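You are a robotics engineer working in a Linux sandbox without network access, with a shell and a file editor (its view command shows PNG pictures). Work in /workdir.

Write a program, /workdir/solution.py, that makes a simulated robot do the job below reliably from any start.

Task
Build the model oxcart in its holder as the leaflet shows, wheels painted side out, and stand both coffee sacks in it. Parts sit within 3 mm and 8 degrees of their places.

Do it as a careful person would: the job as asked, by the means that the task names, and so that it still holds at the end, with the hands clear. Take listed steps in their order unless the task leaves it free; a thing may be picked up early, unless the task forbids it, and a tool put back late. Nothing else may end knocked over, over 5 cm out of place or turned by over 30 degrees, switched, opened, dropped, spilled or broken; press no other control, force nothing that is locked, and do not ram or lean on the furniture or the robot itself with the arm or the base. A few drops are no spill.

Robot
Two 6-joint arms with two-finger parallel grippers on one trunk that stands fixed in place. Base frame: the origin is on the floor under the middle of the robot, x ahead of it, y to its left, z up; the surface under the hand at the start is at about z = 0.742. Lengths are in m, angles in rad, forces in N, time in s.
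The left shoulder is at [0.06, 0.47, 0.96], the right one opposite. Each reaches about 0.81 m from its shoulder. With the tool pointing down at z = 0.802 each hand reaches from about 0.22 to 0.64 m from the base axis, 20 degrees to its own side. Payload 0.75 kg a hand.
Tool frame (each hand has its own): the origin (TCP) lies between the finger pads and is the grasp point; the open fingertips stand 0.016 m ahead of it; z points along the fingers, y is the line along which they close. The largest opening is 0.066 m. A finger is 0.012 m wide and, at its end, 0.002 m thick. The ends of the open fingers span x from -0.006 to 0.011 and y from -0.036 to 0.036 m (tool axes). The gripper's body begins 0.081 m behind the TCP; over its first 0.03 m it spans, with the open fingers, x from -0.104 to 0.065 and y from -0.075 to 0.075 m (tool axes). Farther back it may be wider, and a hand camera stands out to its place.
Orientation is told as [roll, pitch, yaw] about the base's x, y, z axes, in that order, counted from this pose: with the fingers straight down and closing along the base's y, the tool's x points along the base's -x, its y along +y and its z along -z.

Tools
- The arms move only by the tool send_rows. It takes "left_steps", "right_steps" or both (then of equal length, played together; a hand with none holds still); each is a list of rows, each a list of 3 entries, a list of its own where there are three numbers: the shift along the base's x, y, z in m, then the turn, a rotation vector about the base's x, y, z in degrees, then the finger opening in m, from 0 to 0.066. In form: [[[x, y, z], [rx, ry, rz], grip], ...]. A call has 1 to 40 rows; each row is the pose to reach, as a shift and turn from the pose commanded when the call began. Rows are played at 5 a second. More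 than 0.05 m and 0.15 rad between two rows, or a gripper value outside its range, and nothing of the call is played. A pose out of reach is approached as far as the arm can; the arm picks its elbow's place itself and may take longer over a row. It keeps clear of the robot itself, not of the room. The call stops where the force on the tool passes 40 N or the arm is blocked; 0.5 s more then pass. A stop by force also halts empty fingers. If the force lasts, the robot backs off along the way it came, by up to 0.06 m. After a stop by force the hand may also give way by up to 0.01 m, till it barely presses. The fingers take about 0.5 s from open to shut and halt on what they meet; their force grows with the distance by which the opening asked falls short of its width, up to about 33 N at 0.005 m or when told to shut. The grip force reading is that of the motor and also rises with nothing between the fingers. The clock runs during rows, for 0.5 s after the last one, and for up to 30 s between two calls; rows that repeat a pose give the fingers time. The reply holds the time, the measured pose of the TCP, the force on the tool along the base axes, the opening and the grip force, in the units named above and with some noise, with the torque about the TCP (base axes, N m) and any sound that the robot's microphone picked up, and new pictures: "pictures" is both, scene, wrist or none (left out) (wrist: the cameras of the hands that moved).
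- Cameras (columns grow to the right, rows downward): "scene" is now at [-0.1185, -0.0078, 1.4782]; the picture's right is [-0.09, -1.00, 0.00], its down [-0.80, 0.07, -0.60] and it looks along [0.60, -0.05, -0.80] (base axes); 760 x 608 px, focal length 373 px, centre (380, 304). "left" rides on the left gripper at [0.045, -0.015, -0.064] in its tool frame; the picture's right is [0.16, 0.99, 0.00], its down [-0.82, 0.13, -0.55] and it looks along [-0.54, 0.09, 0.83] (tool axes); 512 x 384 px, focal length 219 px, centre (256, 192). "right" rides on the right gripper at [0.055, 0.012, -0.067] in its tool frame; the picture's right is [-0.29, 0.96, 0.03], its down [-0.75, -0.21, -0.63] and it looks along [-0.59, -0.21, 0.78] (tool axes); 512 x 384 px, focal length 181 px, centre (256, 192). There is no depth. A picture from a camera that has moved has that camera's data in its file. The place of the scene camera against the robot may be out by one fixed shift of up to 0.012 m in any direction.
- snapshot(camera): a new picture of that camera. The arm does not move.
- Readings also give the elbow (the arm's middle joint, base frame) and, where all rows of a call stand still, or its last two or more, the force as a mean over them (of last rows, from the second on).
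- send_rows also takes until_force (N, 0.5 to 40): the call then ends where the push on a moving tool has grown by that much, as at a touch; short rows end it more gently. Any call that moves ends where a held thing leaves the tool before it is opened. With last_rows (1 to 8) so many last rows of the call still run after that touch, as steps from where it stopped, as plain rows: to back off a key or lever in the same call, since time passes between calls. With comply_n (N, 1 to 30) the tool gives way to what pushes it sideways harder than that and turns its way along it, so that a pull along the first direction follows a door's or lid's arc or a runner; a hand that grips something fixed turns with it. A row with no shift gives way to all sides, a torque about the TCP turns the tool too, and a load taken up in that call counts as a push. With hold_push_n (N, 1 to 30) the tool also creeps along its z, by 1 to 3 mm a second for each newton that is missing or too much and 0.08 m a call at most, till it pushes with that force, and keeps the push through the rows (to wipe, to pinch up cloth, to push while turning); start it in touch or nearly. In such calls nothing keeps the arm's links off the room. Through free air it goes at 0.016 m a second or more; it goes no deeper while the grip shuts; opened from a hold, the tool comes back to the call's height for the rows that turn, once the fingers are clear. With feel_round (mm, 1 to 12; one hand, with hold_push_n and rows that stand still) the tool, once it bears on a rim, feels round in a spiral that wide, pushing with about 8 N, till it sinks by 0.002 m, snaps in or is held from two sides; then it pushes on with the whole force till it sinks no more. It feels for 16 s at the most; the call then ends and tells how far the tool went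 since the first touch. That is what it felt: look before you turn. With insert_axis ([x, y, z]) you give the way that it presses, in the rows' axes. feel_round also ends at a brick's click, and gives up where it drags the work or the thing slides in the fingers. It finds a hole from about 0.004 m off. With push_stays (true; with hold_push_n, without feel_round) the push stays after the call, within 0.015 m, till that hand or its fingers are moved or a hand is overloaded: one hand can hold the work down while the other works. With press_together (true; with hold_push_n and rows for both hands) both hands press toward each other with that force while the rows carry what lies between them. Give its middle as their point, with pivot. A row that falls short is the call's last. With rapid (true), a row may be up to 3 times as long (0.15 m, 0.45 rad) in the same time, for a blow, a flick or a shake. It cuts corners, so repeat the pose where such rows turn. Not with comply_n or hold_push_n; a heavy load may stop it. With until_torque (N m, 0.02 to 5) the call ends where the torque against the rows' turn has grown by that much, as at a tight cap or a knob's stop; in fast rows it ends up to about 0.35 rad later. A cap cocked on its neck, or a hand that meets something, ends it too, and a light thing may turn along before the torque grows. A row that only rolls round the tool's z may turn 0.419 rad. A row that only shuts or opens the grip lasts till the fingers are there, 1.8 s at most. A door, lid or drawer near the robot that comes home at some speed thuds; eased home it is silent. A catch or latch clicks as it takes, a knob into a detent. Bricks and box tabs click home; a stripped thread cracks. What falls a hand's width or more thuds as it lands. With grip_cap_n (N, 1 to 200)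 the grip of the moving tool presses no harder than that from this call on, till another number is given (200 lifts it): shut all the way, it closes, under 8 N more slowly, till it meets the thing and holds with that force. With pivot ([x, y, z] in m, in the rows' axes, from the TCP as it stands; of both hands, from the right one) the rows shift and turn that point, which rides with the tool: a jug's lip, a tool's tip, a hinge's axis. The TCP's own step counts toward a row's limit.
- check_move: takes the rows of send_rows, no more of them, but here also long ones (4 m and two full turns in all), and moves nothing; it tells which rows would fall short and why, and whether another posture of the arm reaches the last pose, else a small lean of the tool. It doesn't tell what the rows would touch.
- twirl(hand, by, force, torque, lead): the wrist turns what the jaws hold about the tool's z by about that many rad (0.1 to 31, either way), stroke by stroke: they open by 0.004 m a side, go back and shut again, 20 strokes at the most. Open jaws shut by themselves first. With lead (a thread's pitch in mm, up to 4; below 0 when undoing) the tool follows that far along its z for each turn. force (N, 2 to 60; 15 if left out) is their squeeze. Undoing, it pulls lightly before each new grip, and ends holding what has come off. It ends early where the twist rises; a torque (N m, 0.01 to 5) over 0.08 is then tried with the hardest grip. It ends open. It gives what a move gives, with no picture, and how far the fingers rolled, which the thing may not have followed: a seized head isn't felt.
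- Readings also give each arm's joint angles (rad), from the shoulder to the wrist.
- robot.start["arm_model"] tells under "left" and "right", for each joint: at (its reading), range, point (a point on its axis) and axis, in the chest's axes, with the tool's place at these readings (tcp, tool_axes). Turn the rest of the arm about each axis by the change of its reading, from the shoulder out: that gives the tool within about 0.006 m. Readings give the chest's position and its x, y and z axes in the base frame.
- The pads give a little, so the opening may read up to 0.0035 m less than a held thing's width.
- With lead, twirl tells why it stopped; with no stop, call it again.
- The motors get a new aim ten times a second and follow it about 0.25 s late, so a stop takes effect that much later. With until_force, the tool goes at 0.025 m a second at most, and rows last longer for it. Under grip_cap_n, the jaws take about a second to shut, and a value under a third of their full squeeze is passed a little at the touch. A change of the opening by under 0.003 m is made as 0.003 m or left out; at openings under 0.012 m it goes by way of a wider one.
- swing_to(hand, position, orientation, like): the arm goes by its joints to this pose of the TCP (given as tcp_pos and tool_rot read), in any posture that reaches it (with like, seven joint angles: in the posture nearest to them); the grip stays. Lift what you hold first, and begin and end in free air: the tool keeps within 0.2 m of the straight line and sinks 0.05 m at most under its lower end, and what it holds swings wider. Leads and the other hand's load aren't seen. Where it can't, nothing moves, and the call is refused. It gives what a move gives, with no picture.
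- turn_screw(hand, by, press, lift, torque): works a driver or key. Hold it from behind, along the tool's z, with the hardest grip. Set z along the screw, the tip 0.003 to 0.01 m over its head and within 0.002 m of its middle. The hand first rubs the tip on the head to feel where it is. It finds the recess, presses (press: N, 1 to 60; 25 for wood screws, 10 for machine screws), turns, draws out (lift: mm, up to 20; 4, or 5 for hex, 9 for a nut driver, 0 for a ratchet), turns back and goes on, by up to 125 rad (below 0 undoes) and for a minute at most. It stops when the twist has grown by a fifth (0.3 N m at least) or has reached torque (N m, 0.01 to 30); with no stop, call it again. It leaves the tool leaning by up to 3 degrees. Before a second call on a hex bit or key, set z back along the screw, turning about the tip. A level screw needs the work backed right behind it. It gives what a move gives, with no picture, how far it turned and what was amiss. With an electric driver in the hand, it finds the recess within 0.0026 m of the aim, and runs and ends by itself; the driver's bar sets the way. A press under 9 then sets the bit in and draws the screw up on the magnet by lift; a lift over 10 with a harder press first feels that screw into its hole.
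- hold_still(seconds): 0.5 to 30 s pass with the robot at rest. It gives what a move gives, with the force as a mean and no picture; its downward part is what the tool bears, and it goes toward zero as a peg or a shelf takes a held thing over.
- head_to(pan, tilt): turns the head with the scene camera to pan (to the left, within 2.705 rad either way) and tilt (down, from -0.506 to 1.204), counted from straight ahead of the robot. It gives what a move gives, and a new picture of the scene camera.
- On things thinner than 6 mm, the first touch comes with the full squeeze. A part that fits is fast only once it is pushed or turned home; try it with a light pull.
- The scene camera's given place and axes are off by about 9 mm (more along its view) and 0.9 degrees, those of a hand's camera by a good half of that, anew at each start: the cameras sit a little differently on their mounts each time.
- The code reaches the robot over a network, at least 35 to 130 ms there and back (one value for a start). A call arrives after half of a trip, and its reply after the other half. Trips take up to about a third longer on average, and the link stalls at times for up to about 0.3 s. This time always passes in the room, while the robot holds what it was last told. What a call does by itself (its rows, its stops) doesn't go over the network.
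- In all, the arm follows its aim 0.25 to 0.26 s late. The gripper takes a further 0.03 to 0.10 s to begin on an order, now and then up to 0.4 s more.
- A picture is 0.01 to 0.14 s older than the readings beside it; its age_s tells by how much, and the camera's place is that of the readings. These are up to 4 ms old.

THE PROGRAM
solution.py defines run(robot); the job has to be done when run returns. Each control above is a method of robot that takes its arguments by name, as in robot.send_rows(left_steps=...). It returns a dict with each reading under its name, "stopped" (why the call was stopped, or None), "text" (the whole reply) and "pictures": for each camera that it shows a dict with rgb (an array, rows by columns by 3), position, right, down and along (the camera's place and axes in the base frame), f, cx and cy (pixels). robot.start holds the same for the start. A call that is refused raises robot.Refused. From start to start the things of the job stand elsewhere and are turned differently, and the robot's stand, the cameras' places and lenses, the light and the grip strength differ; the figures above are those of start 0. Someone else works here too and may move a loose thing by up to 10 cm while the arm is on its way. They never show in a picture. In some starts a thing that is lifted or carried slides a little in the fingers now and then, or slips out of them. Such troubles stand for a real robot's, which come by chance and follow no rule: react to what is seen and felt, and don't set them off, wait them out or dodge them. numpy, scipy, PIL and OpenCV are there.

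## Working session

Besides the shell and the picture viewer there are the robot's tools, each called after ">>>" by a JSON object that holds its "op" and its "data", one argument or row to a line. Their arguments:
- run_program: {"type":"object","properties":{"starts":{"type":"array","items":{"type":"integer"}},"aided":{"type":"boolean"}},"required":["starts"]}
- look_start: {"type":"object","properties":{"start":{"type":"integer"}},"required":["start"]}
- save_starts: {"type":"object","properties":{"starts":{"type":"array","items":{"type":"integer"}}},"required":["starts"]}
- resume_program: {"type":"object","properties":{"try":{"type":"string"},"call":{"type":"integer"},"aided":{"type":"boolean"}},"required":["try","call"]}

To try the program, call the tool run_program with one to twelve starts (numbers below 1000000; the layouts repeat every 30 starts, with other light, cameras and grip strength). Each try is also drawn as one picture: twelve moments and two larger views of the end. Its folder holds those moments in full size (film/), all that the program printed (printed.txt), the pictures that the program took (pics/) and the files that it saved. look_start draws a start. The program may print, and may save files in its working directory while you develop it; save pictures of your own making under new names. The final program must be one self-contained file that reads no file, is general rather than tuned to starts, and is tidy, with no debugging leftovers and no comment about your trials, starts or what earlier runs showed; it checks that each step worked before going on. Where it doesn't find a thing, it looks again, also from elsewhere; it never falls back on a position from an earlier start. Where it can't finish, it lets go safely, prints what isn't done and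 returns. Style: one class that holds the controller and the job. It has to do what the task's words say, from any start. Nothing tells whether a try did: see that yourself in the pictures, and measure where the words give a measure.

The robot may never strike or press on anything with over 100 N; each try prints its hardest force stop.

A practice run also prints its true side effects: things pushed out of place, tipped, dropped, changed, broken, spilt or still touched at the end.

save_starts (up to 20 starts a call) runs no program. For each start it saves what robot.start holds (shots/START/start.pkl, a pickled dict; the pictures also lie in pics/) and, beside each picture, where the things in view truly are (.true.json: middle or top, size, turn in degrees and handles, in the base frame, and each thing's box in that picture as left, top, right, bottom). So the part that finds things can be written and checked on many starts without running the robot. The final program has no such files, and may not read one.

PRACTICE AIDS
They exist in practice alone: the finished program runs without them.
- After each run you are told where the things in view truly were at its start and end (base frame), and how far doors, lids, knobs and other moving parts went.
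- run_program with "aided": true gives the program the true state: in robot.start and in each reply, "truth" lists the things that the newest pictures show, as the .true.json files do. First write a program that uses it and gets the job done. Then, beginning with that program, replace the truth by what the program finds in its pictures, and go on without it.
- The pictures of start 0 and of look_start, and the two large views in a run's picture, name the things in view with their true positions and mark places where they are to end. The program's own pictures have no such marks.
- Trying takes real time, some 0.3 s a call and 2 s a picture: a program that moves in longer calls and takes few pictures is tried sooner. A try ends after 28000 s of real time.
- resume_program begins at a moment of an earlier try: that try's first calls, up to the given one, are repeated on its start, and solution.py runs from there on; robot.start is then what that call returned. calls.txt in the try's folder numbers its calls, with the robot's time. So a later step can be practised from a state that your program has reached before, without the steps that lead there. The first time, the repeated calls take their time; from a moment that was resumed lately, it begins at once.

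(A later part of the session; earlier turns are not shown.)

```bash
cd /workdir && cat src/60_see.py src/80_work.py
```

```text
    # ------------------------------------------------------------ seeing

    @staticmethod
    def stated_eye(picture):
        left, _, right = np.linalg.svd(np.array([picture["right"], picture["down"], picture["along"]]).T)
        return pose(left @ right, picture["position"])

    def eye(self, view, tuning, stray):
        """The camera's pose when it took the view."""
        if view.camera == "scene":
            return view.stated @ nudged(np.eye(4), tuning[MOUNT["scene"]] + stray)
        tool = links(view.camera, view.read[view.camera] + tuning[OFFSETS[view.camera]] + stray)[2]
        return tool @ self.arms[view.camera].mount @ nudged(np.eye(4), tuning[MOUNT[view.camera]])

    def snap(self, camera):
        picture = self.order(self.robot.snapshot, camera=camera)["pictures"][camera]
        view = Record(camera=camera, rgb=np.ascontiguousarray(picture["rgb"], np.uint8), f=float(picture["f"]),
                      centre=np.array([picture["cx"], picture["cy"]], np.float32) - 0.5,
                      stated=self.stated_eye(picture), cache={},
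                      stray={"scene": np.zeros(6), **{side: arm.stray for side, arm in self.arms.items()}},
                      read={side: arm.read for side, arm in self.arms.items()},
                      gap={side: arm.gap for side, arm in self.arms.items()})
        self.register(view)
        self.latest[camera] = view
        return view

    def register(self, view):
        """Notes in the view where its camera and the robot's parts were."""
        view.eye, view.robot = self.eye(view, self.tuning, view.stray[view.camera]), []
        for side in SIDES:
            solids = arm_solids(side, view.read[side] + self.tuning[OFFSETS[side]] + view.stray[side], view.gap[side])
            view.robot += solids[:2] if side == view.camera else solids

    def sight(self, view, body, margin=0.3):
        """A body in a view, with what may stand in front of it."""
        others = [(*self.solid(other), 0 if other.kind in ("wheel", *SEATS) else margin)
                  for other in self.bodies if other.known and other is not body]
        others += [(*solid, 0.8) for solid in view.robot]
        solids = [self.solid(body)] + others
        rays = np.array([apply(solid[1], solid[0].middle) for solid in solids]) - view.eye[:3, 3]
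        radii = np.array([1.1 * MM * solid[0].radius for solid in solids]) + 0.005
        cones = np.where(radii < norm(rays), np.arcsin(np.minimum(radii / norm(rays), 1)), np.pi)
        ahead = ((np.arccos(np.clip(unit(rays) @ unit(rays[0]), -1, 1)) < cones + cones[0])
                 & (norm(rays) - radii < norm(rays[0]) + radii[0]))
        return Record(view=view, body=body, shape=body.shape,
                      screens=[(shape, np.linalg.inv(matrix) @ view.eye, swell)
                               for shape, matrix, swell in itertools.compress(others, ahead[1:])])

    def showing(self, view, body):
        """How much of the body's outline is in sight, less where it all runs one way."""
        edges = visible_edges(view, body.shape, inverse(view.eye) @ self.solid(body)[1], self.sight(view, body).screens)
        return 2 * np.sqrt(abs(np.linalg.det(edges.normal.T @ edges.normal)))

    def fit(self, views, doubts, rounds=3):
        """Lays bodies on the views without changing anything yet; doubts pairs each with its spread."""
        bodies = [body for body, _ in doubts]
        sights = [self.sight(view, body) for view in views for body in bodies]
        postures = {id(view.stray[side]): view.stray[side] for view in views
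                    for side in [view.camera] + [body.holder.side for body in bodies if body.holder]}

        def unpack(values):
            twists = values.reshape(-1, 6)
            return ({key: stray + twist for (key, stray), twist in zip(postures.items(), twists)},
                    [self.displaced(body, twist) for body, twist in zip(bodies, twists[len(postures):])])

        def place_all(values):
            (strays, frames), placed = unpack(values), []
            for view in views:
                back = inverse(self.eye(view, self.tuning, strays[id(view.stray[view.camera])]))
                for body, frame in zip(bodies, frames):
                    if body.holder:
                        side = body.holder.side
                        joints = view.read[side] + self.tuning[OFFSETS[side]] + strays[id(view.stray[side])]
                        frame = links(side, joints)[2] @ frame
                    placed.append(back @ scaled(frame, self.tuning[SCALE]))
            return np.array(placed)

        spread = np.concatenate([STRAY] * len(postures)
                                + [np.multiply(doubt, [MM] * 3 + [DEG] * 3) for _, doubt in doubts])
        values = fit_models(sights, place_all, np.zeros(len(spread)), np.diag(spread ** 2), rounds)[0]
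        strays, frames = unpack(values)
        for sight, matrix in zip(sights, place_all(values)):
            sight.placed = matrix
        results = []
        for body, frame in zip(bodies, frames):
            own = [sight for sight in sights if sight.body is body and sight.count >= 6]
            weights = np.sqrt([sight.count for sight in own])
            weights /= weights.sum() + 1e-6
            scores = np.array([sight.score for sight in own]) / PLAIN_EDGES.get(body.kind, 1)
            results.append(Record(frame=frame, strays=list(zip(postures.values(), strays.values())), own=own,
                                  sights=sights,  # DEV
                                  score=weights @ scores, count=sum(sight.count for sight in own),
                                  worst=scores[[sight.count >= 60 for sight in own]].min(initial=1),
                                  backing=weights @ [sight.edges.backing.mean() for sight in own]))
        return results

    def look(self, body, views, doubt, guides=()):
        """Corrects the poses of the body, its guides and the arms from the views; tells whether it shows there."""
        doubts = [(body, doubt)] + [(guide, SEATED) for guide in guides]
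        results = self.fit(views, doubts + [(self.cart, FIXED)])[:-1]
        poor = [result.score < 0.8 for result in results]
        if any(poor):
            wider = [(other, np.multiply(spread, 3 if bad else 1)) for (other, spread), bad in zip(doubts, poor)]
            wider = self.fit(views, wider + [(self.cart, FIXED)], 4)[:-1]
            if sum(new.backing - old.backing for new, old in zip(wider, results)) > 0.05:
                results = wider
        self.seen = results[0]  # DEV
        if body.kind == "post" and results[0].score > 0.3 and self.turn_post(body, results[0]):
            raise Trouble("the post's grooves lie otherwise")
        needed = SHOWS - 0.04 * min(len(body.mishaps), 3)
        if results[0].score < needed or body.holder and results[0].worst < 0.8 * needed:
            return False
        for stray, value in results[0].strays:
            stray[:] = value
        body.pose = results[0].frame
        for guide, result in zip(guides, results[1:]):
            earlier, guide.pose = guide.pose, result.frame
            if result.score < SHOWS or (np.abs(self.offset(guide, guide.home)) > (3, 3, 8)).any():
                guide.pose = earlier
        for view in views:
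            self.register(view)
        return True

    def displaced(self, body, twist):
        """The body's pose shifted, and turned about its core; a post's faces stay flat on the fingers."""
        core = shift(body.shape.core * self.mm)
        frame = nudged(body.pose @ core, twist)
        skew = wrap(bearing(frame[1]), QUARTER)
        if body.holder and body.kind == "post" and abs(skew) < 15 * DEG:
            frame = frame @ pose(rz(skew))
        return frame @ inverse(core)

    def viewpoints(self, arm, target, heading, lean, distance, roll=None, avoid=(), margin=20, subjects=()):
        """Joint angles from which the hand's camera sees the target and the subjects about as wished, best first."""
        lens = apply(arm.mount, self.tuning[MOUNT[arm.side]][:3])
        grid = np.array(list(itertools.product(np.arange(-6, 6) * 25 * DEG, np.arange(-3, 4) * 12 * DEG)))
        gazes = np.array([aim(heading + a, np.clip(lean + b, 0, 80 * DEG)) for a, b in grid])
        rolls = np.array([rz(k * np.pi / 6) @ ry(0.28) for k in range(12)])
        ranges = distance * np.array([1, 1.25, 1.6, 2.2])
        tools = np.zeros((len(gazes), len(rolls), len(ranges), 4, 4))
        tools[..., :3, :3] = (gazes[:, None] @ rolls)[:, :, None]
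        eyes = target - gazes[:, None, None, :, 2] * ranges[:, None] + 0 * tools[..., :3, 3]
        tools[..., :3, 3] = eyes - tools[..., :3, :3] @ lens
        joints = joints_for(arm.side, tools)
        cost = (0.3 * strain(joints) + 8 * (1 - gazes[:, :, 2] @ aim(heading, lean)[:, 2])[:, None, None]
                + 3 * np.log(ranges / distance))
        cost += np.nan_to_num(0.15 * np.abs(joints - self.joints(arm)).max(axis=-1) if roll is None
                              else 0.5 * np.abs(joints[..., 5] - roll))
        obstacles = self.obstacles(arm) + list(avoid)
        screens = self.scenery(self.cart, *subjects) + (list(avoid) or self.robot_solids(OTHER[arm.side]))
        for shape, matrix in screens:
            back = np.linalg.inv(matrix)
            if distance_to(shape, apply(back, [target]))[0] > 0:
                hidden = cast(shape, apply(back, target), apply(back, eyes[:, 0].reshape(-1, 3))) < 1
                cost += 5 * hidden.reshape(-1, 1, len(ranges))
        view, found = Record(**vars(self.latest[arm.side])), []
        view.gap = {side: other.gap for side, other in self.arms.items()}
        for index in np.argsort(cost, axis=None)[:400]:
            choice = joints.reshape(-1, 6)[index]
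            if np.isfinite(choice).all() and self.arm_room(arm, choice, obstacles, margin + 1) >= margin:
                view.read = {side: choice - self.tuning[OFFSETS[side]] if other is arm else other.read
                             for side, other in self.arms.items()}
                self.register(view)
                gain = sum(np.log(10 + self.showing(view, body)) for body in subjects)
                found.append((cost.flat[index] - gain, choice))
                if len(found) >= (50 if subjects else 11):
                    break
        if not found:
            raise Trouble("nowhere to look from")
        return [choice for _, choice in sorted(found, key=lambda entry: entry[0])[::10]]

    def peer(self, arm, point, turned, lean, distance, **wishes):
        """Brings a hand's camera to look at a point, turned from the arm's own heading by so many degrees."""
        heading = bearing(point - SHOULDERS[arm.side]) + turned * np.sign(SHOULDERS[arm.side][1]) * DEG
        if not arm.held and arm.grip < WIDE and self.arm_room(arm, self.joints(arm), self.obstacles(arm), 31) > 30:
            self.set_grip(arm, WIDE)
        self.travel(arm, *self.viewpoints(arm, point, heading, lean * DEG, distance, **wishes))

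    def views_of(self, point, distance, subjects=()):
        """Pictures of a point from several sides, by each free hand that gets near it."""
        views = []
        for side, arm in self.arms.items():
            for wish in ((-50, 50), (0, 20), (50, 50)) if norm(point - SHOULDERS[side]) < 0.85 and not arm.held else ():
                with contextlib.suppress(Trouble):
                    self.make_way(arm)
                    self.peer(arm, point, *self.rng.normal(wish, 7), distance, margin=35, subjects=subjects)
                    views.append(self.snap(side))
        return views or [self.snap("scene")]

    def tour(self, scatter=0.0):
        """Yields views of the cart and of the whole table, taken from above anything that may stand there."""
        unknown = (make_shape([(box((150, 950), 700, (0, 105)), "plain")], spacing=50), scaled(shift(self.table * UP)))
        for arm in self.arms.values():
            self.make_way(arm)
            side = np.sign(SHOULDERS[arm.side][1])
            for x, y, turned, lean, distance, roll in SURVEY:
                point = (apply(self.cart.pose, [x * MM, 0, -0.03]) if y is None
                         else np.array([x * MM, side * y * MM, self.table]))
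                with contextlib.suppress(Trouble):
                    self.peer(arm, self.rng.normal(point, [0.04 * scatter, 0.04 * scatter, 0]),
                              *self.rng.normal((turned, lean), (20 * scatter, 8 * scatter)), distance * MM,
                              roll=side * roll * DEG, avoid=[unknown], margin=30)
                    yield self.snap(arm.side)
            self.park(arm)

    # ------------------------------------------------------------ calibrating

    @staticmethod
    def cart_frame(tuning):
        return pose(rz(tuning[CART][3]), tuning[CART][:3])

    def adopt(self, tuning):
        self.tuning = tuning
        self.cart.pose = self.cart_frame(tuning)
        self.table = self.cart.pose[2, 3] - BED_HEIGHT * self.mm

    def fit_mount(self, arm, views):
        """Finds where the camera sits on the hand from the fingers in its pictures, and returns the doubt."""
        sights = [Record(view=view, shape=SHAPES["finger tip"], screens=(), matrix=matrix)
                  for view in views for _, matrix in fingers_at(np.eye(4), view.gap[arm.side])]

        def place_all(values):
            return np.array([inverse(arm.mount @ nudged(np.eye(4), values)) @ sight.matrix for sight in sights])

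        results = []
        for place in itertools.product((-7, 0, 7), (-7, 0, 7), (-12, 0, 12)):
            prior = np.diag([3, 3, 5, 6, 6, 6]) ** 2 * 1e-6
            found = fit_models(sights, place_all, np.r_[place, 0, 0, 0] * MM, prior, 4)
            results.append((np.mean([darkness(sight) for sight in sights]), found))
        self.tuning[MOUNT[arm.side]], doubt = max(results, key=lambda result: result[0])[1]
        return doubt + np.diag([0.3, 0.3, 0.3, 2, 2, 2]) ** 2 * 1e-6

    def learn_from(self, view, doubt):
        """Corrects the tuning from the cart in one view, and returns the doubt that is left."""
        self.register(view)
        sight = self.sight(view, self.cart, 4)

        def place_all(values):
            return (inverse(self.eye(view, values, values[35:])) @ scaled(self.cart_frame(values), values[SCALE]))[None]

        joint = np.diag(np.r_[np.zeros(35), STRAY ** 2])
        joint[:35, :35] = doubt
        values, joint = fit_models([sight], place_all, np.r_[self.tuning, np.zeros(6)], joint, 4)
        view.score = sight.score
        if sight.count < 60 or sight.score < 0.6:
            return doubt
        self.adopt(values[:35])
        return joint[:35, :35]

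    def find_leaflet(self, view, yaws):
        """Finds the place and size of the leaflet, which stands in the arms' way."""
        def place_all(values):
            return (inverse(view.eye) @ scaled(pose(rz(values[2]), [*values[:2], self.table]), values[3]))[None]

        self.register(view)
        leaflet, results = self.add_body("leaflet"), []
        for frame in self.search(self.chart([view]), leaflet.shape, yaws):
            leaflet.pose = frame
            sight, values = self.sight(view, leaflet), np.r_[frame[:2, 3], bearing(frame[:, 0]), 1]
            for doubt in (1, 0.4):
                prior = np.diag([0.015, 0.015, 0.04, 0.04]) ** 2 * doubt ** 2
                values, _ = fit_models([sight], place_all, values, prior)
            results.append((sight.score * sight.count, values))
        x, y, yaw, leaflet.size = max(results, key=lambda result: result[0])[1]
        leaflet.pose, leaflet.known = pose(rz(yaw), [x, y, self.table]), True
        return leaflet

    def calibrate(self):
        """Finds the cart, and with it the model's size and the errors of the joints and cameras."""
        scene = self.snap("scene")
        chart, yaws = self.chart([scene]), [rz(angle * DEG) for angle in range(-40, 41, 4)]
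        self.cart = self.add_body("cart", self.search(chart, SHAPES["cart"], yaws)[0])
        self.tuning[CART] = np.r_[self.cart.pose[:3, 3], bearing(self.cart.pose[:, 0])]
        first = np.diag(FIRST_DOUBT) ** 2
        fingers = {side: [] for side in SIDES}
        for side, arm in self.arms.items():
            for opening in (0.025, WIDE):
                self.set_grip(arm, opening)
                fingers[side].append(self.snap(side))
            first[MOUNT[side], MOUNT[side]] = self.fit_mount(arm, fingers[side])
        doubt, views = self.learn_from(scene, first), [scene]
        leaflet, first_eye = self.find_leaflet(scene, yaws), scene.eye
        for view in self.tour():
            views.append(view)
            doubt = self.learn_from(view, doubt)
        doubt = first / 4
        for side, arm in self.arms.items():
            fingers[side][-1].rgb = np.uint8(np.mean([view.rgb for view in views if view.camera == side], axis=0))
            doubt[MOUNT[side], MOUNT[side]] = self.fit_mount(arm, fingers[side]) / 4
        for view in sorted(views, key=lambda view: -view.score):
            doubt = self.learn_from(view, doubt)
        leaflet.pose = self.eye(scene, self.tuning, 0) @ inverse(first_eye) @ leaflet.pose
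        for view in views:
            self.register(view)
        return views


    # ------------------------------------------------------------ the job

    def recover(self, step):
        """After a step has gone wrong: backs out of it and finds out what the hands still hold, and how."""
        for arm in self.arms.values():
            if arm.held:
                self.set_grip(arm, 0)
                if arm.gap < 0.001:
                    arm.held.known = False
                    self.detach(arm)
        if step and step.arm:
            arm, ways = step.arm, step.loaded if step.arm.held and hasattr(step, "loaded") else step.empty
            gone = (self.tool(arm) - step.tool)[:3, 3]
            if gone @ unit(ways[0]) < norm(ways[0]) and norm(gone) < 0.1:
                self.withdraw(arm, np.array(ways) - (gone @ unit(ways[0])) * unit(ways[0]))
        for arm in self.arms.values():
            if arm.held:
                arm.width = arm.gap + 0.001
                self.find_in_hand(arm.held, [self.snap(side) for side in SIDES])

    def lockers(self, body):
        """The parts that have been put on after the body and hold it fast."""
        return [other for other in self.bodies
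                if other.entered and any(LEAFLET[number] is body.entered for number in other.entered.locks)]

    def next_step(self, body, target, aside):
        """The next step toward the target, and the body that it handles."""
        if body.entered is target and not (body.holder or body.pressed):
            before, beside, turned = self.offset(body, target)
            step = self.easiest_take(body, self.matched(body.kind, self.goal_frame(target), body.pose), target=target)
            if beside < before < target.catch and turned < 10 and np.isfinite(step.cost):
                step.action = self.press_home
                return body, step
        for other in self.lockers(body):
            return other, self.plan(other, other.entered)[0]
        try:
            return body, self.plan(body, target, aside)[0]
        except Trouble:
            if body.holder:
                self.put_away(body)
                raise
            other = self.hindrance(body, target)
            if other and other.kind in SEATS:
                return other, self.plan_drag(other, self.strokes_aside(other))
            if other or not (body.entered or body.stocked):
                return other or body, self.plan_freeing(other or body)
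            raise

    def bring(self, body, target, aside=False):
        """Takes the body to its place, or only aside, one checked step at a time; stops at the third trouble."""
        troubles = 0
        for _ in range(16):
            step = None
            try:
                for arm in self.arms.values():
                    if arm.held and arm.held is not body:
                        self.put_away(arm.held)
                if not body.known:
                    self.seek(body)
                handled, step = self.next_step(body, target, aside)
                step.action(handled, step)
                if body.home or step.action == (self.lay_down if aside else self.sweep):
                    return True
            except (Trouble, ValueError) as trouble:
                print(f"Setback: {trouble}.")
                self.trouble = trouble  # DEV
                with contextlib.suppress(Trouble):
                    self.recover(step)
                troubles += 1
                body.mishaps += [step.tool] if step and step.arm else []
                if troubles == 3 or target.locks and step and step.action == self.fit_in:
                    break
        return False

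    def set_aside(self, body):
        target = next(target for target in LEAFLET if target.kind == body.kind)
        if not self.bring(body, target, aside=True):
            self.bring(body, target, aside=True)

    def rake(self, body, step):
        """Sweeps a body into the open with the yoke, and lays the yoke down again."""
        done = self.bring(step.yoke, step.target)
        if step.yoke.holder:
            self.set_aside(step.yoke)
        if not done:
            raise Trouble(f"the yoke doesn't get to the {body.kind}")
        for other in step.target.swept:
            other.known = False
        for other in step.target.swept:
            self.seek(other)

    def prepare(self):
        for arm in self.arms.values():
            self.park(arm)
        self.reset_aims()
        self.take_stock(self.calibrate())

    def clear_the_site(self):
        """Finds what is still missing, and moves the parts aside that the growing cart would shut in."""
        for body in self.bodies:
            if not body.known:
                with contextlib.suppress(Trouble):
                    self.seek(body)
        for body in self.bodies:
            loose = body.kind in ("pin", "collar", "yoke", "sack") and body.known and not body.home
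            if loose and self.will_be_shut_in(body):
                self.set_aside(body)

    def review(self, bodies):
        """Looks fitted bodies over; those that have come out, or stand off and aren't locked, are to be done again."""
        places = np.array([self.middle(body) for body in bodies])
        views = self.views_of(places.mean(axis=0), 0.15 + norm(places.std(axis=0)), bodies if len(bodies) < 3 else ())
        for body in bodies:
            with contextlib.suppress(Trouble):
                self.inspect(body, views)
        for body in bodies:
            locked = any(other.home or body.kind != "collar" for other in self.lockers(body))
            if locked and body.known and not body.home:
                print(f"A {body.kind} seems to stand a little off its place.")
                body.home = body.entered

    def undone(self):
        return [target for target in LEAFLET if not self.part_at(target)]

    def regroup(self, body, target):
        """After a part has not come home: makes sure of it and of the parts that it was to join."""
        body.setbacks += 1
        with contextlib.suppress(Trouble):
            if body.holder and body.setbacks % 3 == 0:
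                self.put_away(body)
            if not body.holder:
                self.seek(body)
        with contextlib.suppress(Trouble):
            if target.locks:
                self.review([self.part_at(LEAFLET[number]) for number in target.locks])

    def build(self):
        """Does the leaflet's steps in their order."""
        setbacks = []
        while self.undone() and len(setbacks) < 24:
            target = self.undone()[0]
            body = self.choose_part(target)
            if not self.bring(body, target):
                self.regroup(body, target)
            elif self.undone():
                continue
            else:
                self.review([self.part_at(other) for other in LEAFLET])
            setbacks.append(target)
            if sum(other is target for other in setbacks) == 8 or body.setbacks > 2 and not body.known:
                break

    def finish(self):
        """Lets go of what is held, draws the hands clear and tells what isn't done."""
        for arm in self.arms.values():
            with contextlib.suppress(Trouble):
                if arm.held:
                    self.put_away(arm.held)
        for arm in self.arms.values():
            with contextlib.suppress(Trouble):
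                self.make_way(arm)
        missing = ", ".join(target.kind for target in self.undone())
        print(f"Not done: {missing}." if missing else "The oxcart is built.")

    def work(self):
        try:
            self.prepare()
            self.clear_the_site()
            self.build()
        except (Trouble, ValueError) as trouble:
            print(f"Stopped: {trouble}.")
        finally:
            self.finish()
```

```bash
cd /workdir && cat src/45_job.py src/30_vision.py dev/load.py
```

```text
# ---------------------------------------------------------------- the job's data

# Where each hand looks at first: x and y in mm (no y: along the cart), heading from the arm's own and lean
# of the view in degrees, distance in mm, and wrist roll in degrees.
SURVEY = [(-40, None, 0, 30, 300, 0), (-20, None, 35, 50, 200, -40), (10, None, 60, 60, 220, -120),
          (-30, None, 0, 65, 200, -160), (-120, None, -30, 45, 180, -90), (330, 170, 0, 15, 260, -30),
          (330, 400, 0, 20, 260, 0), (380, 330, 70, 50, 280, 0),
          (590, 400, 0, 20, 260, 0), (620, 170, 0, 15, 260, 30),
          (90, None, -50, 35, 200, 60), (20, None, -45, 65, 220, 130), (0, None, 0, 20, 170, 20)]


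# How each thing can lie: its turn, and the angle about the vertical after which it looks the same.
UPRIGHT, ON_SIDE, UPSIDE_DOWN = np.eye(3), rx(QUARTER), rx(np.pi)
LIES = {"block": [(UPRIGHT, 360)], "rack": [(UPRIGHT, 360)], "wheel": [(UPRIGHT, 1), (UPSIDE_DOWN, 1)],
        "collar": [(UPRIGHT, 1), (ON_SIDE, 180)], "pin": [(ON_SIDE, 360)], "post": [(ON_SIDE, 360)],
        "side board": [(ON_SIDE, 360)], "end board": [(ON_SIDE, 360)], "sack": [(UPRIGHT, 1), (ON_SIDE, 360)],
        "yoke": [(UPRIGHT, 180), (ON_SIDE, 360), (UPSIDE_DOWN, 180)]}
# Into how many equal poses each part can be turned about its own z.
SYMMETRY = {"wheel": 24, "collar": 24, "pin": 24, "sack": 24, "post": 1, "side board": 2, "end board": 2, "yoke": 2}
# The turns about its core by which a part's pose is easily mistaken.
MISTAKES = {"wheel": [rz(k * 5.6 * DEG) for k in (1, 2, 3)], "pin": [UPSIDE_DOWN]}
X, Y, Z = np.eye(3)


def fan(point, closing, toward, widest, width, room=99, cost=0.0):
    """Grips round a point, tilted from one direction; room is how far the fingertips may pass the point."""
    grips = []
    for angle, sign in itertools.product(np.arange(-widest, widest + 1, 11) * DEG, (1, -1)):
        z = turn(closing * angle) @ toward
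        axes = np.c_[np.cross(sign * closing, z), sign * closing, z]
        bite = min(4.5, (room - 4.85 * abs(np.sin(angle))) / max(np.cos(angle), 0.1))
        grips.append((point, pose(axes, -axes @ [3.5 * MM, 0, (16.8 - bite) * MM]), width, cost + 0.3 * angle ** 2))
    return grips


def board_grips(half):
    return [*(fan((u * half, 0, 47 - 11 * u * u), Y, -Z, 88, 4.8, cost=abs(u)) for u in (-0.55, 0, 0.55)),
            *(fan((k * (half - 9), 0, 16), Y, -k * X, 44, 4.8, cost=1) for k in (1, -1)),
            *(fan((0, k * 2.4, 28.1), Z, -k * Y, 33, 56.3, 4.6, 2) for k in (1, -1)),
            *(fan((0, -k * (0.52 * pitch - 2.4), 28.1), rx(k * pitch * DEG) @ Z, rx(k * pitch * DEG) @ Y * -k, 0, 56.3,
                  cost=2 + pitch / 5) for k in (1, -1) for pitch in (6, 11, 17))]


GRIPS = {kind: [np.array(column) for column in zip(*sum(fans, []))] for kind, fans in {
    "wheel": [fan((0, 0, 15), Y, -Z, 55, 25.8, 6.2), fan((44, 0, 3.85), Z, -X, 66, 7.7, cost=2)],
    "collar": [fan((0, 0, 5), Y, -Z, 55, 21.8, 4.3), fan((0, 0, 4.1), Y, -X, 44, 21.8, cost=2)],
    "pin": [fan((0, 0, 6), X, -Y, 55, 11.4, 5), fan((0, 0, 8), X, -Z, 22, 11.4),
            fan((0, 0, -2.9), Z, -Y, 55, 33.8, 5, 4),
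            *(fan((0, 0, 6), ry(k * skew * DEG) @ X, -Y, 55, width, 5, skew / 8)
              for skew, width in ((15, 14), (30, 15.5), (45, 16.5), (60, 18)) for k in (1, -1))],
    "post": [*(fan((0, 0, z), closing, -Z, widest, 15.8, cost=cost)
               for z, widest, cost in ((42, 88, 0), (14, 110, 0.5)) for closing in (X, Y)),
             *(fan((0, 0, 42), unit(X + k * Y), -Z, 77, 22.3, cost=5) for k in (1, -1)),
             *(fan((0, 0, 42), rz(skew * DEG) @ Y, rz(skew * DEG) @ ry(66 * DEG) @ -Z, 22, 19.3, cost=8)
               for side in range(0, 360, 90) for skew in (side - 15, side + 15))],
    "side board": board_grips(55.2), "end board": board_grips(33.2),
    "yoke": [*(fan((x, 0, 14), Y, -Z, 66, 15.4, cost=abs(x) / 60) for x in (-57, -27, 27, 57)),
             *(fan((x, 0, 15), rz(k * skew * DEG) @ Y, -Z, 55, width, cost=skew / 6)
               for x in (-30, 30) for skew, width in ((20, 20), (45, 32)) for k in (1, -1)),
             *(fan((x, 0, 14), Y, Z, 44, 15.4, cost=2) for x in (-35, 35)),
             *(fan((x, 0, 15.2), Z, k * Y, 44, 12.5, 6.5, 2) for x in (-35, 35) for k in (1, -1))],
    "sack": [fan((0, 0, 65), Y, -Z, 55, 20), fan((0, 0, 35), Y, -Z, 110, 43.2, cost=1)],
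}.items()}


def goal(kind, place, rotation, depth, way=Z, tip=0.0, drops=(0,), guides=(), locks=(), leeway=4.5, swept=()):
    """Where a part belongs on the cart, from which way and over what depth it goes in.

    tip is the z of its leading end, drops are heights from which it may slide home by itself, and leeway is how
    far off it may be let go. guides and locks are the numbers of the earlier goals whose parts it enters or
    holds fast. From the height catch on it stays in by itself. swept are the bodies that it pushes along on its way.
    """
    return Record(kind=kind, place=np.array(place, float), rotation=rotation, depth=depth, way=way, tip=tip * Z,
                  drops=drops, guides=guides, locks=guides + locks, leeway=leeway, swept=swept,
                  catch=max(depth / 2, drops[-1] + 3))


# How often a part may be gripped anew on its way, and how far the fingers push before a stand follows.
REGRIPS, IDLE_STROKE = 3, 0.009
SLIDES = (0, 12, 24, 34, 42)
LEAFLET = [
    *(goal("wheel", (0, k * 54.6, AXLE_Z), rx(-k * QUARTER), 49.5, k * Y) for k in (1, -1)),
    *(goal("collar", (0, k * 79.1, AXLE_Z), rx(-k * QUARTER), 25.0, k * Y, locks=(n,)) for n, k in enumerate((1, -1))),
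    *(goal("pin", (0, k * AXLE_HOLE, -19.9), UPRIGHT, 19.8, tip=-19.8, drops=(4,), locks=(n, n + 2))
      for n, k in enumerate((1, -1))),
    *(goal("post", (*SOCKETS[k], 0), rz(k * QUARTER), 11.8, tip=-11.8) for k in (2, 1, 3, 0)),
    *(goal("side board", (0, k * 38.05, 0), UPRIGHT, 55.6, drops=SLIDES, guides=posts)
      for k, posts in ((1, (6, 8)), (-1, (7, 9)))),
    *(goal("end board", (k * 60.1, 0, 0), rz(QUARTER), 55.6, drops=SLIDES, guides=posts)
      for k, posts in ((1, (6, 7)), (-1, (8, 9)))),
    goal("yoke", (POLE_HOLE, 0, -20.9), rz(QUARTER), 6.9, leeway=1.0),
    goal("pin", (POLE_HOLE, 0, -5.3), UPRIGHT, 19.8, tip=-19.8, guides=(14,)),
    *(goal("sack", (k * 26, 0, 0), UPRIGHT, 58, drops=(0, 8), leeway=1.4) for k in (1, -1)),
]

# ---------------------------------------------------------------- matching models to pictures

def chroma(colours):
    colours = np.asarray(colours, np.float32) + 6
    return colours / (3 * grey(colours))


def likeness(colours, paint):
    """How well colours (..., 3) agree with a paint, allowing for shade and sheen."""
    hue = chroma(paint) - 1 / 3
    depth = norm(hue)
    seen = chroma(colours) - 1 / 3
    along = dot(seen, hue) / (depth + 1e-6)
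    across = np.maximum(dot(seen, seen) - along ** 2, 0)
    return np.exp(-0.5 * (across / 0.06 ** 2 + (along - depth) ** 2 / (0.04 + 0.25 * depth) ** 2))


def project(view, points):
    """Pixels of points that are given in the camera's axes."""
    return points[..., :2] / np.maximum(points[..., 2:], 1e-4) * view.f + view.centre


def in_frame(view, pixels, border=4):
    height, width = view.rgb.shape[:2]
    return ((np.abs(pixels[..., 0] - width / 2) < width / 2 - border)
            & (np.abs(pixels[..., 1] - height / 2) < height / 2 - border))


def look_up(image, pixels):
    pixels = np.ascontiguousarray(pixels, np.float32)
    return cv2.remap(image, pixels, None, cv2.INTER_LINEAR, borderMode=cv2.BORDER_REPLICATE)


def visible_edges(view, shape, placed, screens, pitch=2.0, most=450, framed=True):
    """Samples of the shape's edges that show in the view; placed maps mm to camera axes.

    A screen is (shape, matrix from the camera's axes to its mm, margin in mm).
    """
    eye = np.linalg.inv(placed)[:3, 3]
    sight = unit(eye - shape.at)
    first, second = dot(sight, shape.first), dot(sight, shape.second)
    outline = first * second < 0
    index = np.flatnonzero(outline | ((shape.kind != SMOOTH) & (np.minimum(first, second) > 0.12)))
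    at, along = apply(placed, shape.at[index]), shape.along[index] @ placed[:3, :3].T
    pixel = project(view, at)
    span = norm(project(view, at + along) - pixel) * shape.length[index]
    span *= (at[:, 2] > 0.04) & (in_frame(view, pixel) | (not framed))
    index = index[shape.rank[index] * max(pitch, span.sum() / most) < span]
    lifted = shape.at[index] + 0.3 * unit(shape.first[index] + shape.second[index])
    keep = cast(shape, eye, lifted) == 1
    for other, back, swell in screens:
        keep[keep] = cast(other, back[:3, 3], apply(back @ placed, lifted[keep]), swell) == 1
    index = index[keep]
    at = apply(placed, shape.at[index])
    plane = np.cross(at, shape.along[index] @ placed[:3, :3].T)
    plane *= (np.sign((plane * (shape.outward[index] @ placed[:3, :3].T)).sum(axis=1))
              / norm(plane[:, :2]))[:, None]
    lever = (plane * view.f / at[:, 2:])[:, :, None] * np.c_[shape.at[index], np.ones(len(index))][:, None, :]
    return Record(index=index, pixel=project(view, at), normal=plane[:, :2], lever=lever.reshape(-1, 12),
                  paint=shape.paint[index], around=shape.around[index],
                  crease=(shape.kind[index] == CREASE) & ~outline[index])


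def find_steps(view, edges, reach):
    """Rates each place across each edge sample as the true edge, and keeps the best few."""
    offsets = np.arange(-reach - 2, reach + 2.1, 0.5)
    pixels = edges.pixel[:, None] + edges.normal[:, None] * offsets[:, None]
    sideways = edges.normal[:, None, ::-1] * [0.8, -0.8]
    colour = sum(look_up(view.rgb, pixels + k * sideways).astype(np.float32) for k in (-1, 0, 1)) / 3
    inner, outer = colour[:, 1:-7], colour[:, 7:-1]
    change = colour[:, 6:-2] - colour[:, 2:-6]
    change = change - 0.4 * grey(change)
    contrast = norm(change)
    floor = 3 + 0.04 * grey(inner + outer)[..., 0]
    paint = PALETTE[edges.paint][:, None]
    inside, outside = likeness(inner, paint), likeness(outer, paint)
    fits = np.where(edges.crease[:, None], 0.1 + 0.6 * np.sqrt(inside * outside),
                    0.1 + 0.5 * inside + 0.5 * np.clip(2 * (inside - outside), -0.1, 0.8))
    darker = np.clip(0.3 + 3 * np.log((outer.max(axis=2) + 8) / (inner.max(axis=2) + 8)), 0.03, 1)
    fits = np.where(np.isin(edges.paint, (PAINTS.index("hole"), PAINTS.index("black")))[:, None]
                    & ~edges.crease[:, None], darker, fits)
    fits = np.where(edges.paint[:, None] == PAINTS.index("burlap"), np.maximum(fits, darker * inside), fits)
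    fits[edges.paint == PAINTS.index("plain")] = 0.6
    expected = unit(PALETTE[edges.around] - PALETTE[edges.paint])[:, None]
    agreement = np.clip(dot(outer - inner, expected) / (norm(outer - inner) + 1), 0.3, 1) ** 3
    fits = np.where(edges.around[:, None] > 0, agreement, fits)
    rating = fits * contrast ** 2 / (contrast ** 2 + floor ** 2)
    before, here, after = contrast[:, :-2], contrast[:, 1:-1], contrast[:, 2:]
    rating = rating[:, 1:-1] * ((here >= before) & (here > after))
    place = offsets[5:-5] + 0.25 * np.clip((after - before) / (2 * here - before - after + 1e-6), -1, 1)
    best = np.argsort(-rating, axis=1)[:, :8]
    edges.place, edges.rating = np.take_along_axis(place, best, 1), np.take_along_axis(rating, best, 1)


def support(place, rating, moved, blur):
    """How well the found steps back each edge sample when it is moved by so many pixels."""
    return rating * np.exp(-0.5 * ((place - moved[:, None]) / blur) ** 2)


def settle_fit(slopes, place, rating, weight, origin, step, blurs):
    """Iterates soft matches and least squares under a unit prior about -origin."""
    for blur in blurs:
        moved = slopes @ step
        share = support(place, rating, moved, blur)
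        share /= share.sum(axis=1, keepdims=True) + 0.15
        trust = weight / max(blur * 0.6, 0.4) ** 2
        information = slopes.T @ (slopes * (trust * share.sum(axis=1))[:, None]) + np.eye(len(step))
        step = np.linalg.solve(information, slopes.T @ (trust * (share * place).sum(axis=1)) - origin)
    merit = weight @ np.log(1 + support(place, rating, slopes @ step, 0.8).max(axis=1) / 0.15)
    return merit - 0.25 * ((origin + step) ** 2).sum(), step, information


def likely_steps(slopes, place, rating, weight, rng, count=3000):
    """The best few of many draws from the prior, taken along the ways that move the picture most."""
    _, strength, ways = np.linalg.svd(slopes * np.sqrt(weight / weight.sum())[:, None], full_matrices=False)
    ways = ways[:max(1, min(4, (strength > 1.2).sum()))]
    blur = np.clip(strength[0] / 4, 1.5, 3)
    reach = int(np.abs(place).max()) + 6
    grid = np.arange(-reach, reach + 1, dtype=np.float32)
    misses = np.minimum(((np.float32(place.T)[..., None] - grid) / np.float32(blur)) ** 2, 30)
    table = (np.float32(rating.T)[..., None] * np.exp(-0.5 * misses)).max(axis=0)
    draws = rng.normal(size=(count, len(ways))) * 1.2
    moved = np.clip(np.rint(draws @ (ways @ slopes.T)).astype(int) + reach, 0, 2 * reach)
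    merit = table[np.arange(len(table)), moved] @ weight - 0.1 * (draws ** 2).sum(axis=1)
    steps = []
    for _ in range(6):
        best = merit.argmax()
        steps.append(draws[best] @ ways)
        merit[norm((draws - draws[best]) * strength[:len(ways)]) < 1.5 * blur] = -np.inf
    return steps


def fit_models(sights, place_all, mean, covariance, rounds=3):
    """Finds the unknowns that lay the models on the pictures.

    place_all(values) gives each sight's model-to-camera matrix. Returns the values and their
    covariance, and notes on each sight how much of it shows and how well it agrees.
    """
    spread, axes = np.linalg.eigh(covariance)
    root = axes * np.sqrt(np.maximum(spread, 1e-16))
    placed = place_all(mean)
    change = np.stack([(place_all(mean + 1e-5 * e) - placed)[:, :3].reshape(-1, 12) / 1e-5
                       for e in np.eye(len(mean))], axis=2) @ root
    state, information = np.zeros(len(mean)), np.eye(len(mean))
    rng = np.random.default_rng(0)
    for stage in range(rounds):
        shown = []
        for sight, matrix, slope in zip(sights, place_all(mean + root @ state), change):
            edges = visible_edges(sight.view, sight.shape, matrix, sight.screens)
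            sight.edges, sight.count, sight.score = edges, len(edges.index), 0.0
            if sight.count >= 6:
                edges.slopes = edges.lever @ slope
                doubt = np.percentile(norm(edges.slopes), 80)
                find_steps(sight.view, edges, int(np.clip(3 * doubt + 2, 4, (45, 8, 4)[min(stage, 2)])))
                edges.weight = np.full(sight.count, 1 / (2 + sight.count / 60))
                shown.append(sight)
        if not shown:
            return mean, covariance
        data = [np.concatenate([getattr(sight.edges, name) for sight in shown])
                for name in ("slopes", "place", "rating", "weight")]
        starts = [np.zeros(len(mean))]
        if stage == 0 and np.percentile(norm(data[0]), 90) > 1.5:
            starts += likely_steps(*data, rng)
        blurs = ((3, 2.2, 1.6, 1.2, 0.9, 0.8), (1.6, 1.2, 0.9, 0.7), (0.8, 0.65, 0.6))[min(stage, 2)]
        _, step, information = max((settle_fit(*data, state, start, blurs) for start in starts), key=lambda r: r[0])
        state = state + step
        for sight in shown:
            edges = sight.edges
            edges.backing = support(edges.place, edges.rating, edges.slopes @ step, 0.9).max(axis=1)
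            sight.score = np.average(np.minimum(edges.backing / 0.4, 1), weights=1 - 0.65 * edges.crease)
    return mean + root @ state, root @ np.linalg.solve(information, root.T)


def darkness(sight):
    """How much darker the picture is just inside a sight's outline than just outside it."""
    if not sight.count:
        return 0.0
    pixels = sight.edges.pixel[:, None] + sight.edges.normal[:, None] * [[-1.5], [1.5]]
    colours = np.float32(look_up(sight.view.rgb, pixels))
    return np.minimum(np.diff(grey(colours), axis=1), 60).mean()


def shrunk(view, step):
    """The view's colours and edge directions as bytes, with one cell to so many pixels."""
    if step not in view.cache:
        colours = cv2.GaussianBlur(view.rgb.astype(np.float32), (0, 0), 0.55 * step)[::step, ::step]
        across, down = (cv2.Sobel(colours - 0.4 * grey(colours), -1, *order) / 4
                        for order in ((1, 0), (0, 1)))
        xx, yy, xy = dot(across, across), dot(down, down), dot(across, down)
        floor = (4 + 0.08 * grey(colours)[..., 0]) ** 2 + 0.25 * cv2.dilate(xx + yy, np.ones((3, 3)))
        gain = 1.25 / (xx + yy + floor)
        directions = np.dstack([(xx - yy) * gain, 2 * xy * gain, np.ones_like(gain)])
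        view.cache[step] = np.uint8(colours + 0.5), np.uint8(100 * directions + 128.5)
    return view.cache[step]


def paint_map(view, step, paint):
    if (step, paint) not in view.cache:
        view.cache[step, paint] = np.uint8(255 * likeness(shrunk(view, step)[0], PALETTE[paint]))
    return view.cache[step, paint]


def slide_over(view, shape, placed, offsets, step):
    """How well the shape's edges match at each offset (camera axes): summed rating and share in sight."""
    edges = visible_edges(view, shape, placed, (), pitch=step, most=70, framed=False)
    colours, directions = shrunk(view, step)
    total, shown = np.zeros(len(offsets)), np.zeros(len(offsets))
    for paint in np.unique(edges.paint):
        nx, ny = np.float32(edges.normal[edges.paint == paint].T[..., None])
        points = apply(placed, shape.at[edges.index[edges.paint == paint]])
        x, y, z = np.float32(points.T)[:, :, None] + np.float32(offsets.T)[:, None]
        u, v = (x * view.f / z + view.centre[0]) / step, (y * view.f / z + view.centre[1]) / step
        seen = np.float32(cv2.remap(directions, u, v, cv2.INTER_LINEAR, borderValue=(128,) * 3)) / 100 - 1.28
        rating = np.maximum(seen[..., 0] * (2 * nx * nx - 1) + seen[..., 1] * (2 * nx * ny), -0.2)
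        if PAINTS[paint] in ("plain", "hole", "black"):
            rating *= 0.7
        else:
            inside, outside = (cv2.remap(paint_map(view, step, paint), u + k * nx, v + k * ny, cv2.INTER_LINEAR) / 255
                               for k in (-1.2, 1.8))
            contrast = inside - outside
            if PAINTS[paint] == "burlap":
                dim, lit = (grey(np.float32(cv2.remap(colours, u + k * nx, v + k * ny, cv2.INTER_LINEAR)))[..., 0]
                            for k in (-1.2, 1.8))
                contrast = 4 * np.log((lit + 8) / (dim + 8))
            rating *= 0.25 + 0.5 * inside + np.clip(contrast, -0.25, 0.5)
        total += rating.sum(axis=0) / len(edges.index)
        shown += seen[..., 2].sum(axis=0) / len(edges.index)
    return total, shown


def groove_signs(sight):
    """How striped each of a post's four faces looks, and how well it shows."""
    across, along = np.meshgrid(np.linspace(-5, 5, 11), np.linspace(6, 46, 12))
    signs = np.zeros((2, 4))
    for face in range(4):
        axes = rz(face * QUARTER)
        points = np.c_[np.full(across.size, 8.4), across.ravel(), along.ravel()] @ axes.T
        seen = apply(sight.placed, points)
        pixels = project(sight.view, seen)
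        shown = in_frame(sight.view, pixels) & (dot(unit(seen), unit(sight.placed[:3, :3] @ axes[:, 0])) < -0.2)
        for other, back, swell in sight.screens:
            shown &= cast(other, back[:3, 3], apply(back, seen), swell + 1) == 1
        pixels = pixels.reshape(*across.shape, 2)[shown.reshape(across.shape).all(axis=1)]
        if len(pixels) >= 4:
            profile = np.log(grey(np.float32(look_up(sight.view.rgb, pixels))).mean(axis=0).ravel() + 4)
            sideways = unit(pixels[-1, 5] - pixels[0, 5])[::-1] * [1, -1]
            weight = np.clip(abs((pixels[0, -1] - pixels[0, 0]) @ sideways) - 2.5, 0, 16) ** 2 * len(pixels) / 400
            stripe = min(max(profile[:3].mean(), profile[-3:].mean()) - profile[3:8].min(), 0.4)
            signs[:, face] = weight * stripe, weight
    return signs
# offline: a builder restored from a survey
exec(open('/workdir/dev/lib.py').read())
exec(compile(''.join(open(f).read() for f in sorted(glob.glob('/workdir/src/[5-8]*.py'))),'/workdir/tmp/cls.py','exec'))
open('/workdir/tmp/cls.py','w').write(''.join(open(f).read() for f in sorted(glob.glob('/workdir/src/[5-8]*.py'))))
cv2.setNumThreads(1);np.set_printoptions(precision=2,legacy='1.25')
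NAMES={'painted wheel':'wheel','axle collar':'collar','grooved post':'post','linchpin':'pin','ox yoke':'yoke','little coffee sack':'sack','post block':'block'}
def surveys():
    out={}
    for f in sorted(glob.glob('/workdir/runs/*/survey.pkl')): out[int(f.split('start')[1].split('/')[0])]=f
    return dict(sorted(out.items()))
def load(f,cls=None):
    if isinstance(f,int): f=surveys()[f]
    d=pickle.load(open(f,'rb'));b=(cls or OxcartBuilder)(Record(start=d['start']))
    b.cart=b.add_body('cart',np.eye(4));b.adopt(d['tuning']);b.leaflet=b.add_body('leaflet',d['leaflet']);T={}
    for i,v in enumerate(d['views']):
        v.stray={s:np.zeros(6) for s in MOUNT}
        b.register(v)
        for t in getattr(v,'truth',None) or d['start'].get('truth') or []: T[t['name'],tuple(t['centre'])]=t
    b.truth=list(T.values());return b,d['views']
def truth_of(b,kind,frame):
    c=apply(frame,SHAPES[kind].middle*b.mm);ts=[t for t in b.truth if NAMES.get(t['name'],t['name'])==kind]
    if not ts: return np.full(3,999.),0
    t=min(ts,key=lambda t:norm(c-t['centre']));return (c-t['centre'])*1000,wrap(bearing(frame[:,0])-t['yaw']*DEG)/DEG
def draw(b,v,bodies=None,k=2,crop=None):
    im=cv2.resize(v.rgb[...,::-1],None,fx=k,fy=k,interpolation=cv2.INTER_CUBIC)
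    for body in bodies or [x for x in b.bodies if x.known]:
        e=visible_edges(v,body.shape,inverse(v.eye)@b.solid(body)[1],b.sight(v,body).screens)
        for p in e.pixel: cv2.circle(im,tuple(np.rint((p+.5)*k-.5).astype(int)),0,(0,255,0),-1)
    return im
def stocked_load(n,cls=None):
    b,views=load(n,cls)
    for k,p in pickle.load(open(f'/workdir/tmp/stock{n}.pkl','rb'))[2:]: setattr(b,k,b.add_body(k,p))
    b.outline_table()
    if os.path.exists(f'/workdir/tmp/leaf{n}.pkl'): b.leaflet.pose,b.leaflet.size=pickle.load(open(f'/workdir/tmp/leaf{n}.pkl','rb'))
    return b,views
def closeup(b,v,bodies,size=400,half=None,plain=False):
    c=apply(inverse(v.eye),np.mean([apply(b.solid(x)[1],x.shape.middle) for x in bodies],axis=0));p=project(v,c)
    h=(half or bodies[0].shape.radius*1.3)*MM*v.f/c[2];k=size/(2*h);M=np.array([[k,0,-k*(p[0]-h)],[0,k,-k*(p[1]-h)]])
    im=cv2.warpAffine(v.rgb[...,::-1],M,(size,size),flags=cv2.INTER_CUBIC)
    for body in [] if plain else bodies:
        e=visible_edges(v,body.shape,inverse(v.eye)@b.solid(body)[1],b.sight(v,body).screens)
        for q in e.pixel: cv2.circle(im,tuple(np.rint(M@np.r_[q,1]).astype(int)),1,(0,255,0),-1)
    return im
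class Un(pickle.Unpickler):
    def persistent_load(s,k): return SHAPES[k]
def records(f):
    with open(f,'rb') as h:
        while True:
            try: yield Un(h).load()
            except EOFError: return
def revive(st,cls=None):
    b=object.__new__(cls or OxcartBuilder);vars(b).update(st)
    if not hasattr(b,'latest'): b.latest={s:Record(camera=s,f=200.,centre=np.array([256,192.]),stray={k:np.zeros(6) for k in MOUNT}) for s in SIDES}
    for v in b.latest.values():
        if not hasattr(v,'rgb'): v.rgb=np.zeros((384,512,3),np.uint8)
    for x in b.bodies:
        vars(x).setdefault('origin',None);vars(x).setdefault('stand',x.stocked);vars(x).setdefault('mishaps',[]);vars(x).setdefault('setbacks',0);vars(x).setdefault('pressed',False)
    for x in b.bodies:
        for k in ('home','entered'):
            g=getattr(x,k)
            if g: setattr(x,k,[t for t in LEAFLET if t.kind==g.kind and np.allclose(t.place,g.place,atol=3)][0])
    return b
def rundir(r): return r if r.startswith('/') or r.startswith('tmp') else '/workdir/runs/'+r.replace('_','_start')
def ckpt(r,call,cls=None):
    return revive([st for n,st in records(rundir(r)+'/ckpt.pkl') if n<=call][-1],cls)
def layout(n,cls=None):
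    fs=sorted(f for f in glob.glob('/workdir/runs/*/stock.pkl') if int(f.split('start')[1].split('/')[0])%30==n and f>'/workdir/runs/019' and '019_start16' not in f)
    if fs: return revive(next(records(fs[-1]))[0],cls)
    b=stocked_load(n,cls)[0];del b.latest
    for x in b.bodies: x.stocked={'post':b.block,'side board':b.rack,'end board':b.rack}.get(x.kind)
    return revive(vars(b),cls)
def fatten(b,r,views):
    for v in views:
        v.rgb=np.ascontiguousarray(cv2.imread(rundir(r)+'/v/%d.png'%v.call));v.cache={};b.register(v)
    return views
def looked(r,call,cls=None):
    for n,st,body,views,doubt,guides in records(rundir(r)+'/looks.pkl'):
        if n>=call: break
    b=revive(st,cls);return b,body,fatten(b,r,views),doubt,guides
def topview(b,k=0.9,extra=()):
    im=np.full((int(700*k),int(1000*k),3),255,np.uint8)
    P=lambda p:np.int32(np.c_[(0.5-p[:,1])*1e3*k,(0.8-p[:,0])*1e3*k])
    for sh,m in sorted(b.scenery(),key=lambda s:s[0] is SHAPES['cart']):
        for pts,paint in sh.solids:
            h=cv2.convexHull(P(apply(m,pts)));c=COLOURS[paint][::-1]
            cv2.polylines(im,[h],True,c,1) if sh.radius>85 else cv2.fillPoly(im,[h],c)
    for sh,m in extra:
        for pts,paint in sh.solids: cv2.polylines(im,[cv2.convexHull(P(apply(m,pts)))],True,(0,200,0),1)
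    for s in SHOULDERS.values(): cv2.circle(im,tuple(P(s[None])[0]),int(600*k),(200,200,200),1)
    return im
def show_looks(r,calls,half=None,size=380,cols=4,last=2,refit=True,plain=False):
    ims=[]
    for c in calls:
        b,body,views,doubt,guides=looked(r,c)
        if refit:
            try: b.look(body,views,doubt,guides)
            except Trouble: pass
        for v in views[-last:]:
            c0=apply(inverse(v.eye),b.middle(body));p=project(v,c0);h=(half or body.shape.radius*1.5)*MM*v.f/max(c0[2],.03);k=size/(2*h);M=np.array([[k,0,-k*(p[0]-h)],[0,k,-k*(p[1]-h)]])
            im=cv2.warpAffine(v.rgb[...,::-1],M,(size,size),flags=cv2.INTER_CUBIC);im=np.uint8(255*(im/255)**.7)
            for x,col in [] if plain else [(body,(0,255,0)),(b.cart,(255,255,0))]+[(g,(255,0,255)) for g in guides]:
                for q in visible_edges(v,x.shape,inverse(v.eye)@b.solid(x)[1],b.sight(v,x).screens).pixel: cv2.circle(im,tuple(np.rint(M@np.r_[q,1]).astype(int)),1,col,-1)
            cv2.putText(im,f'{v.call}{v.camera[0]}',(3,14),0,.5,(255,255,255));ims.append(im)
    ims+=[0*ims[0]]*(-len(ims)%cols);cv2.imwrite('/workdir/tmp/m.png',np.vstack([np.hstack(ims[i:i+cols]) for i in range(0,len(ims),cols)]))
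```

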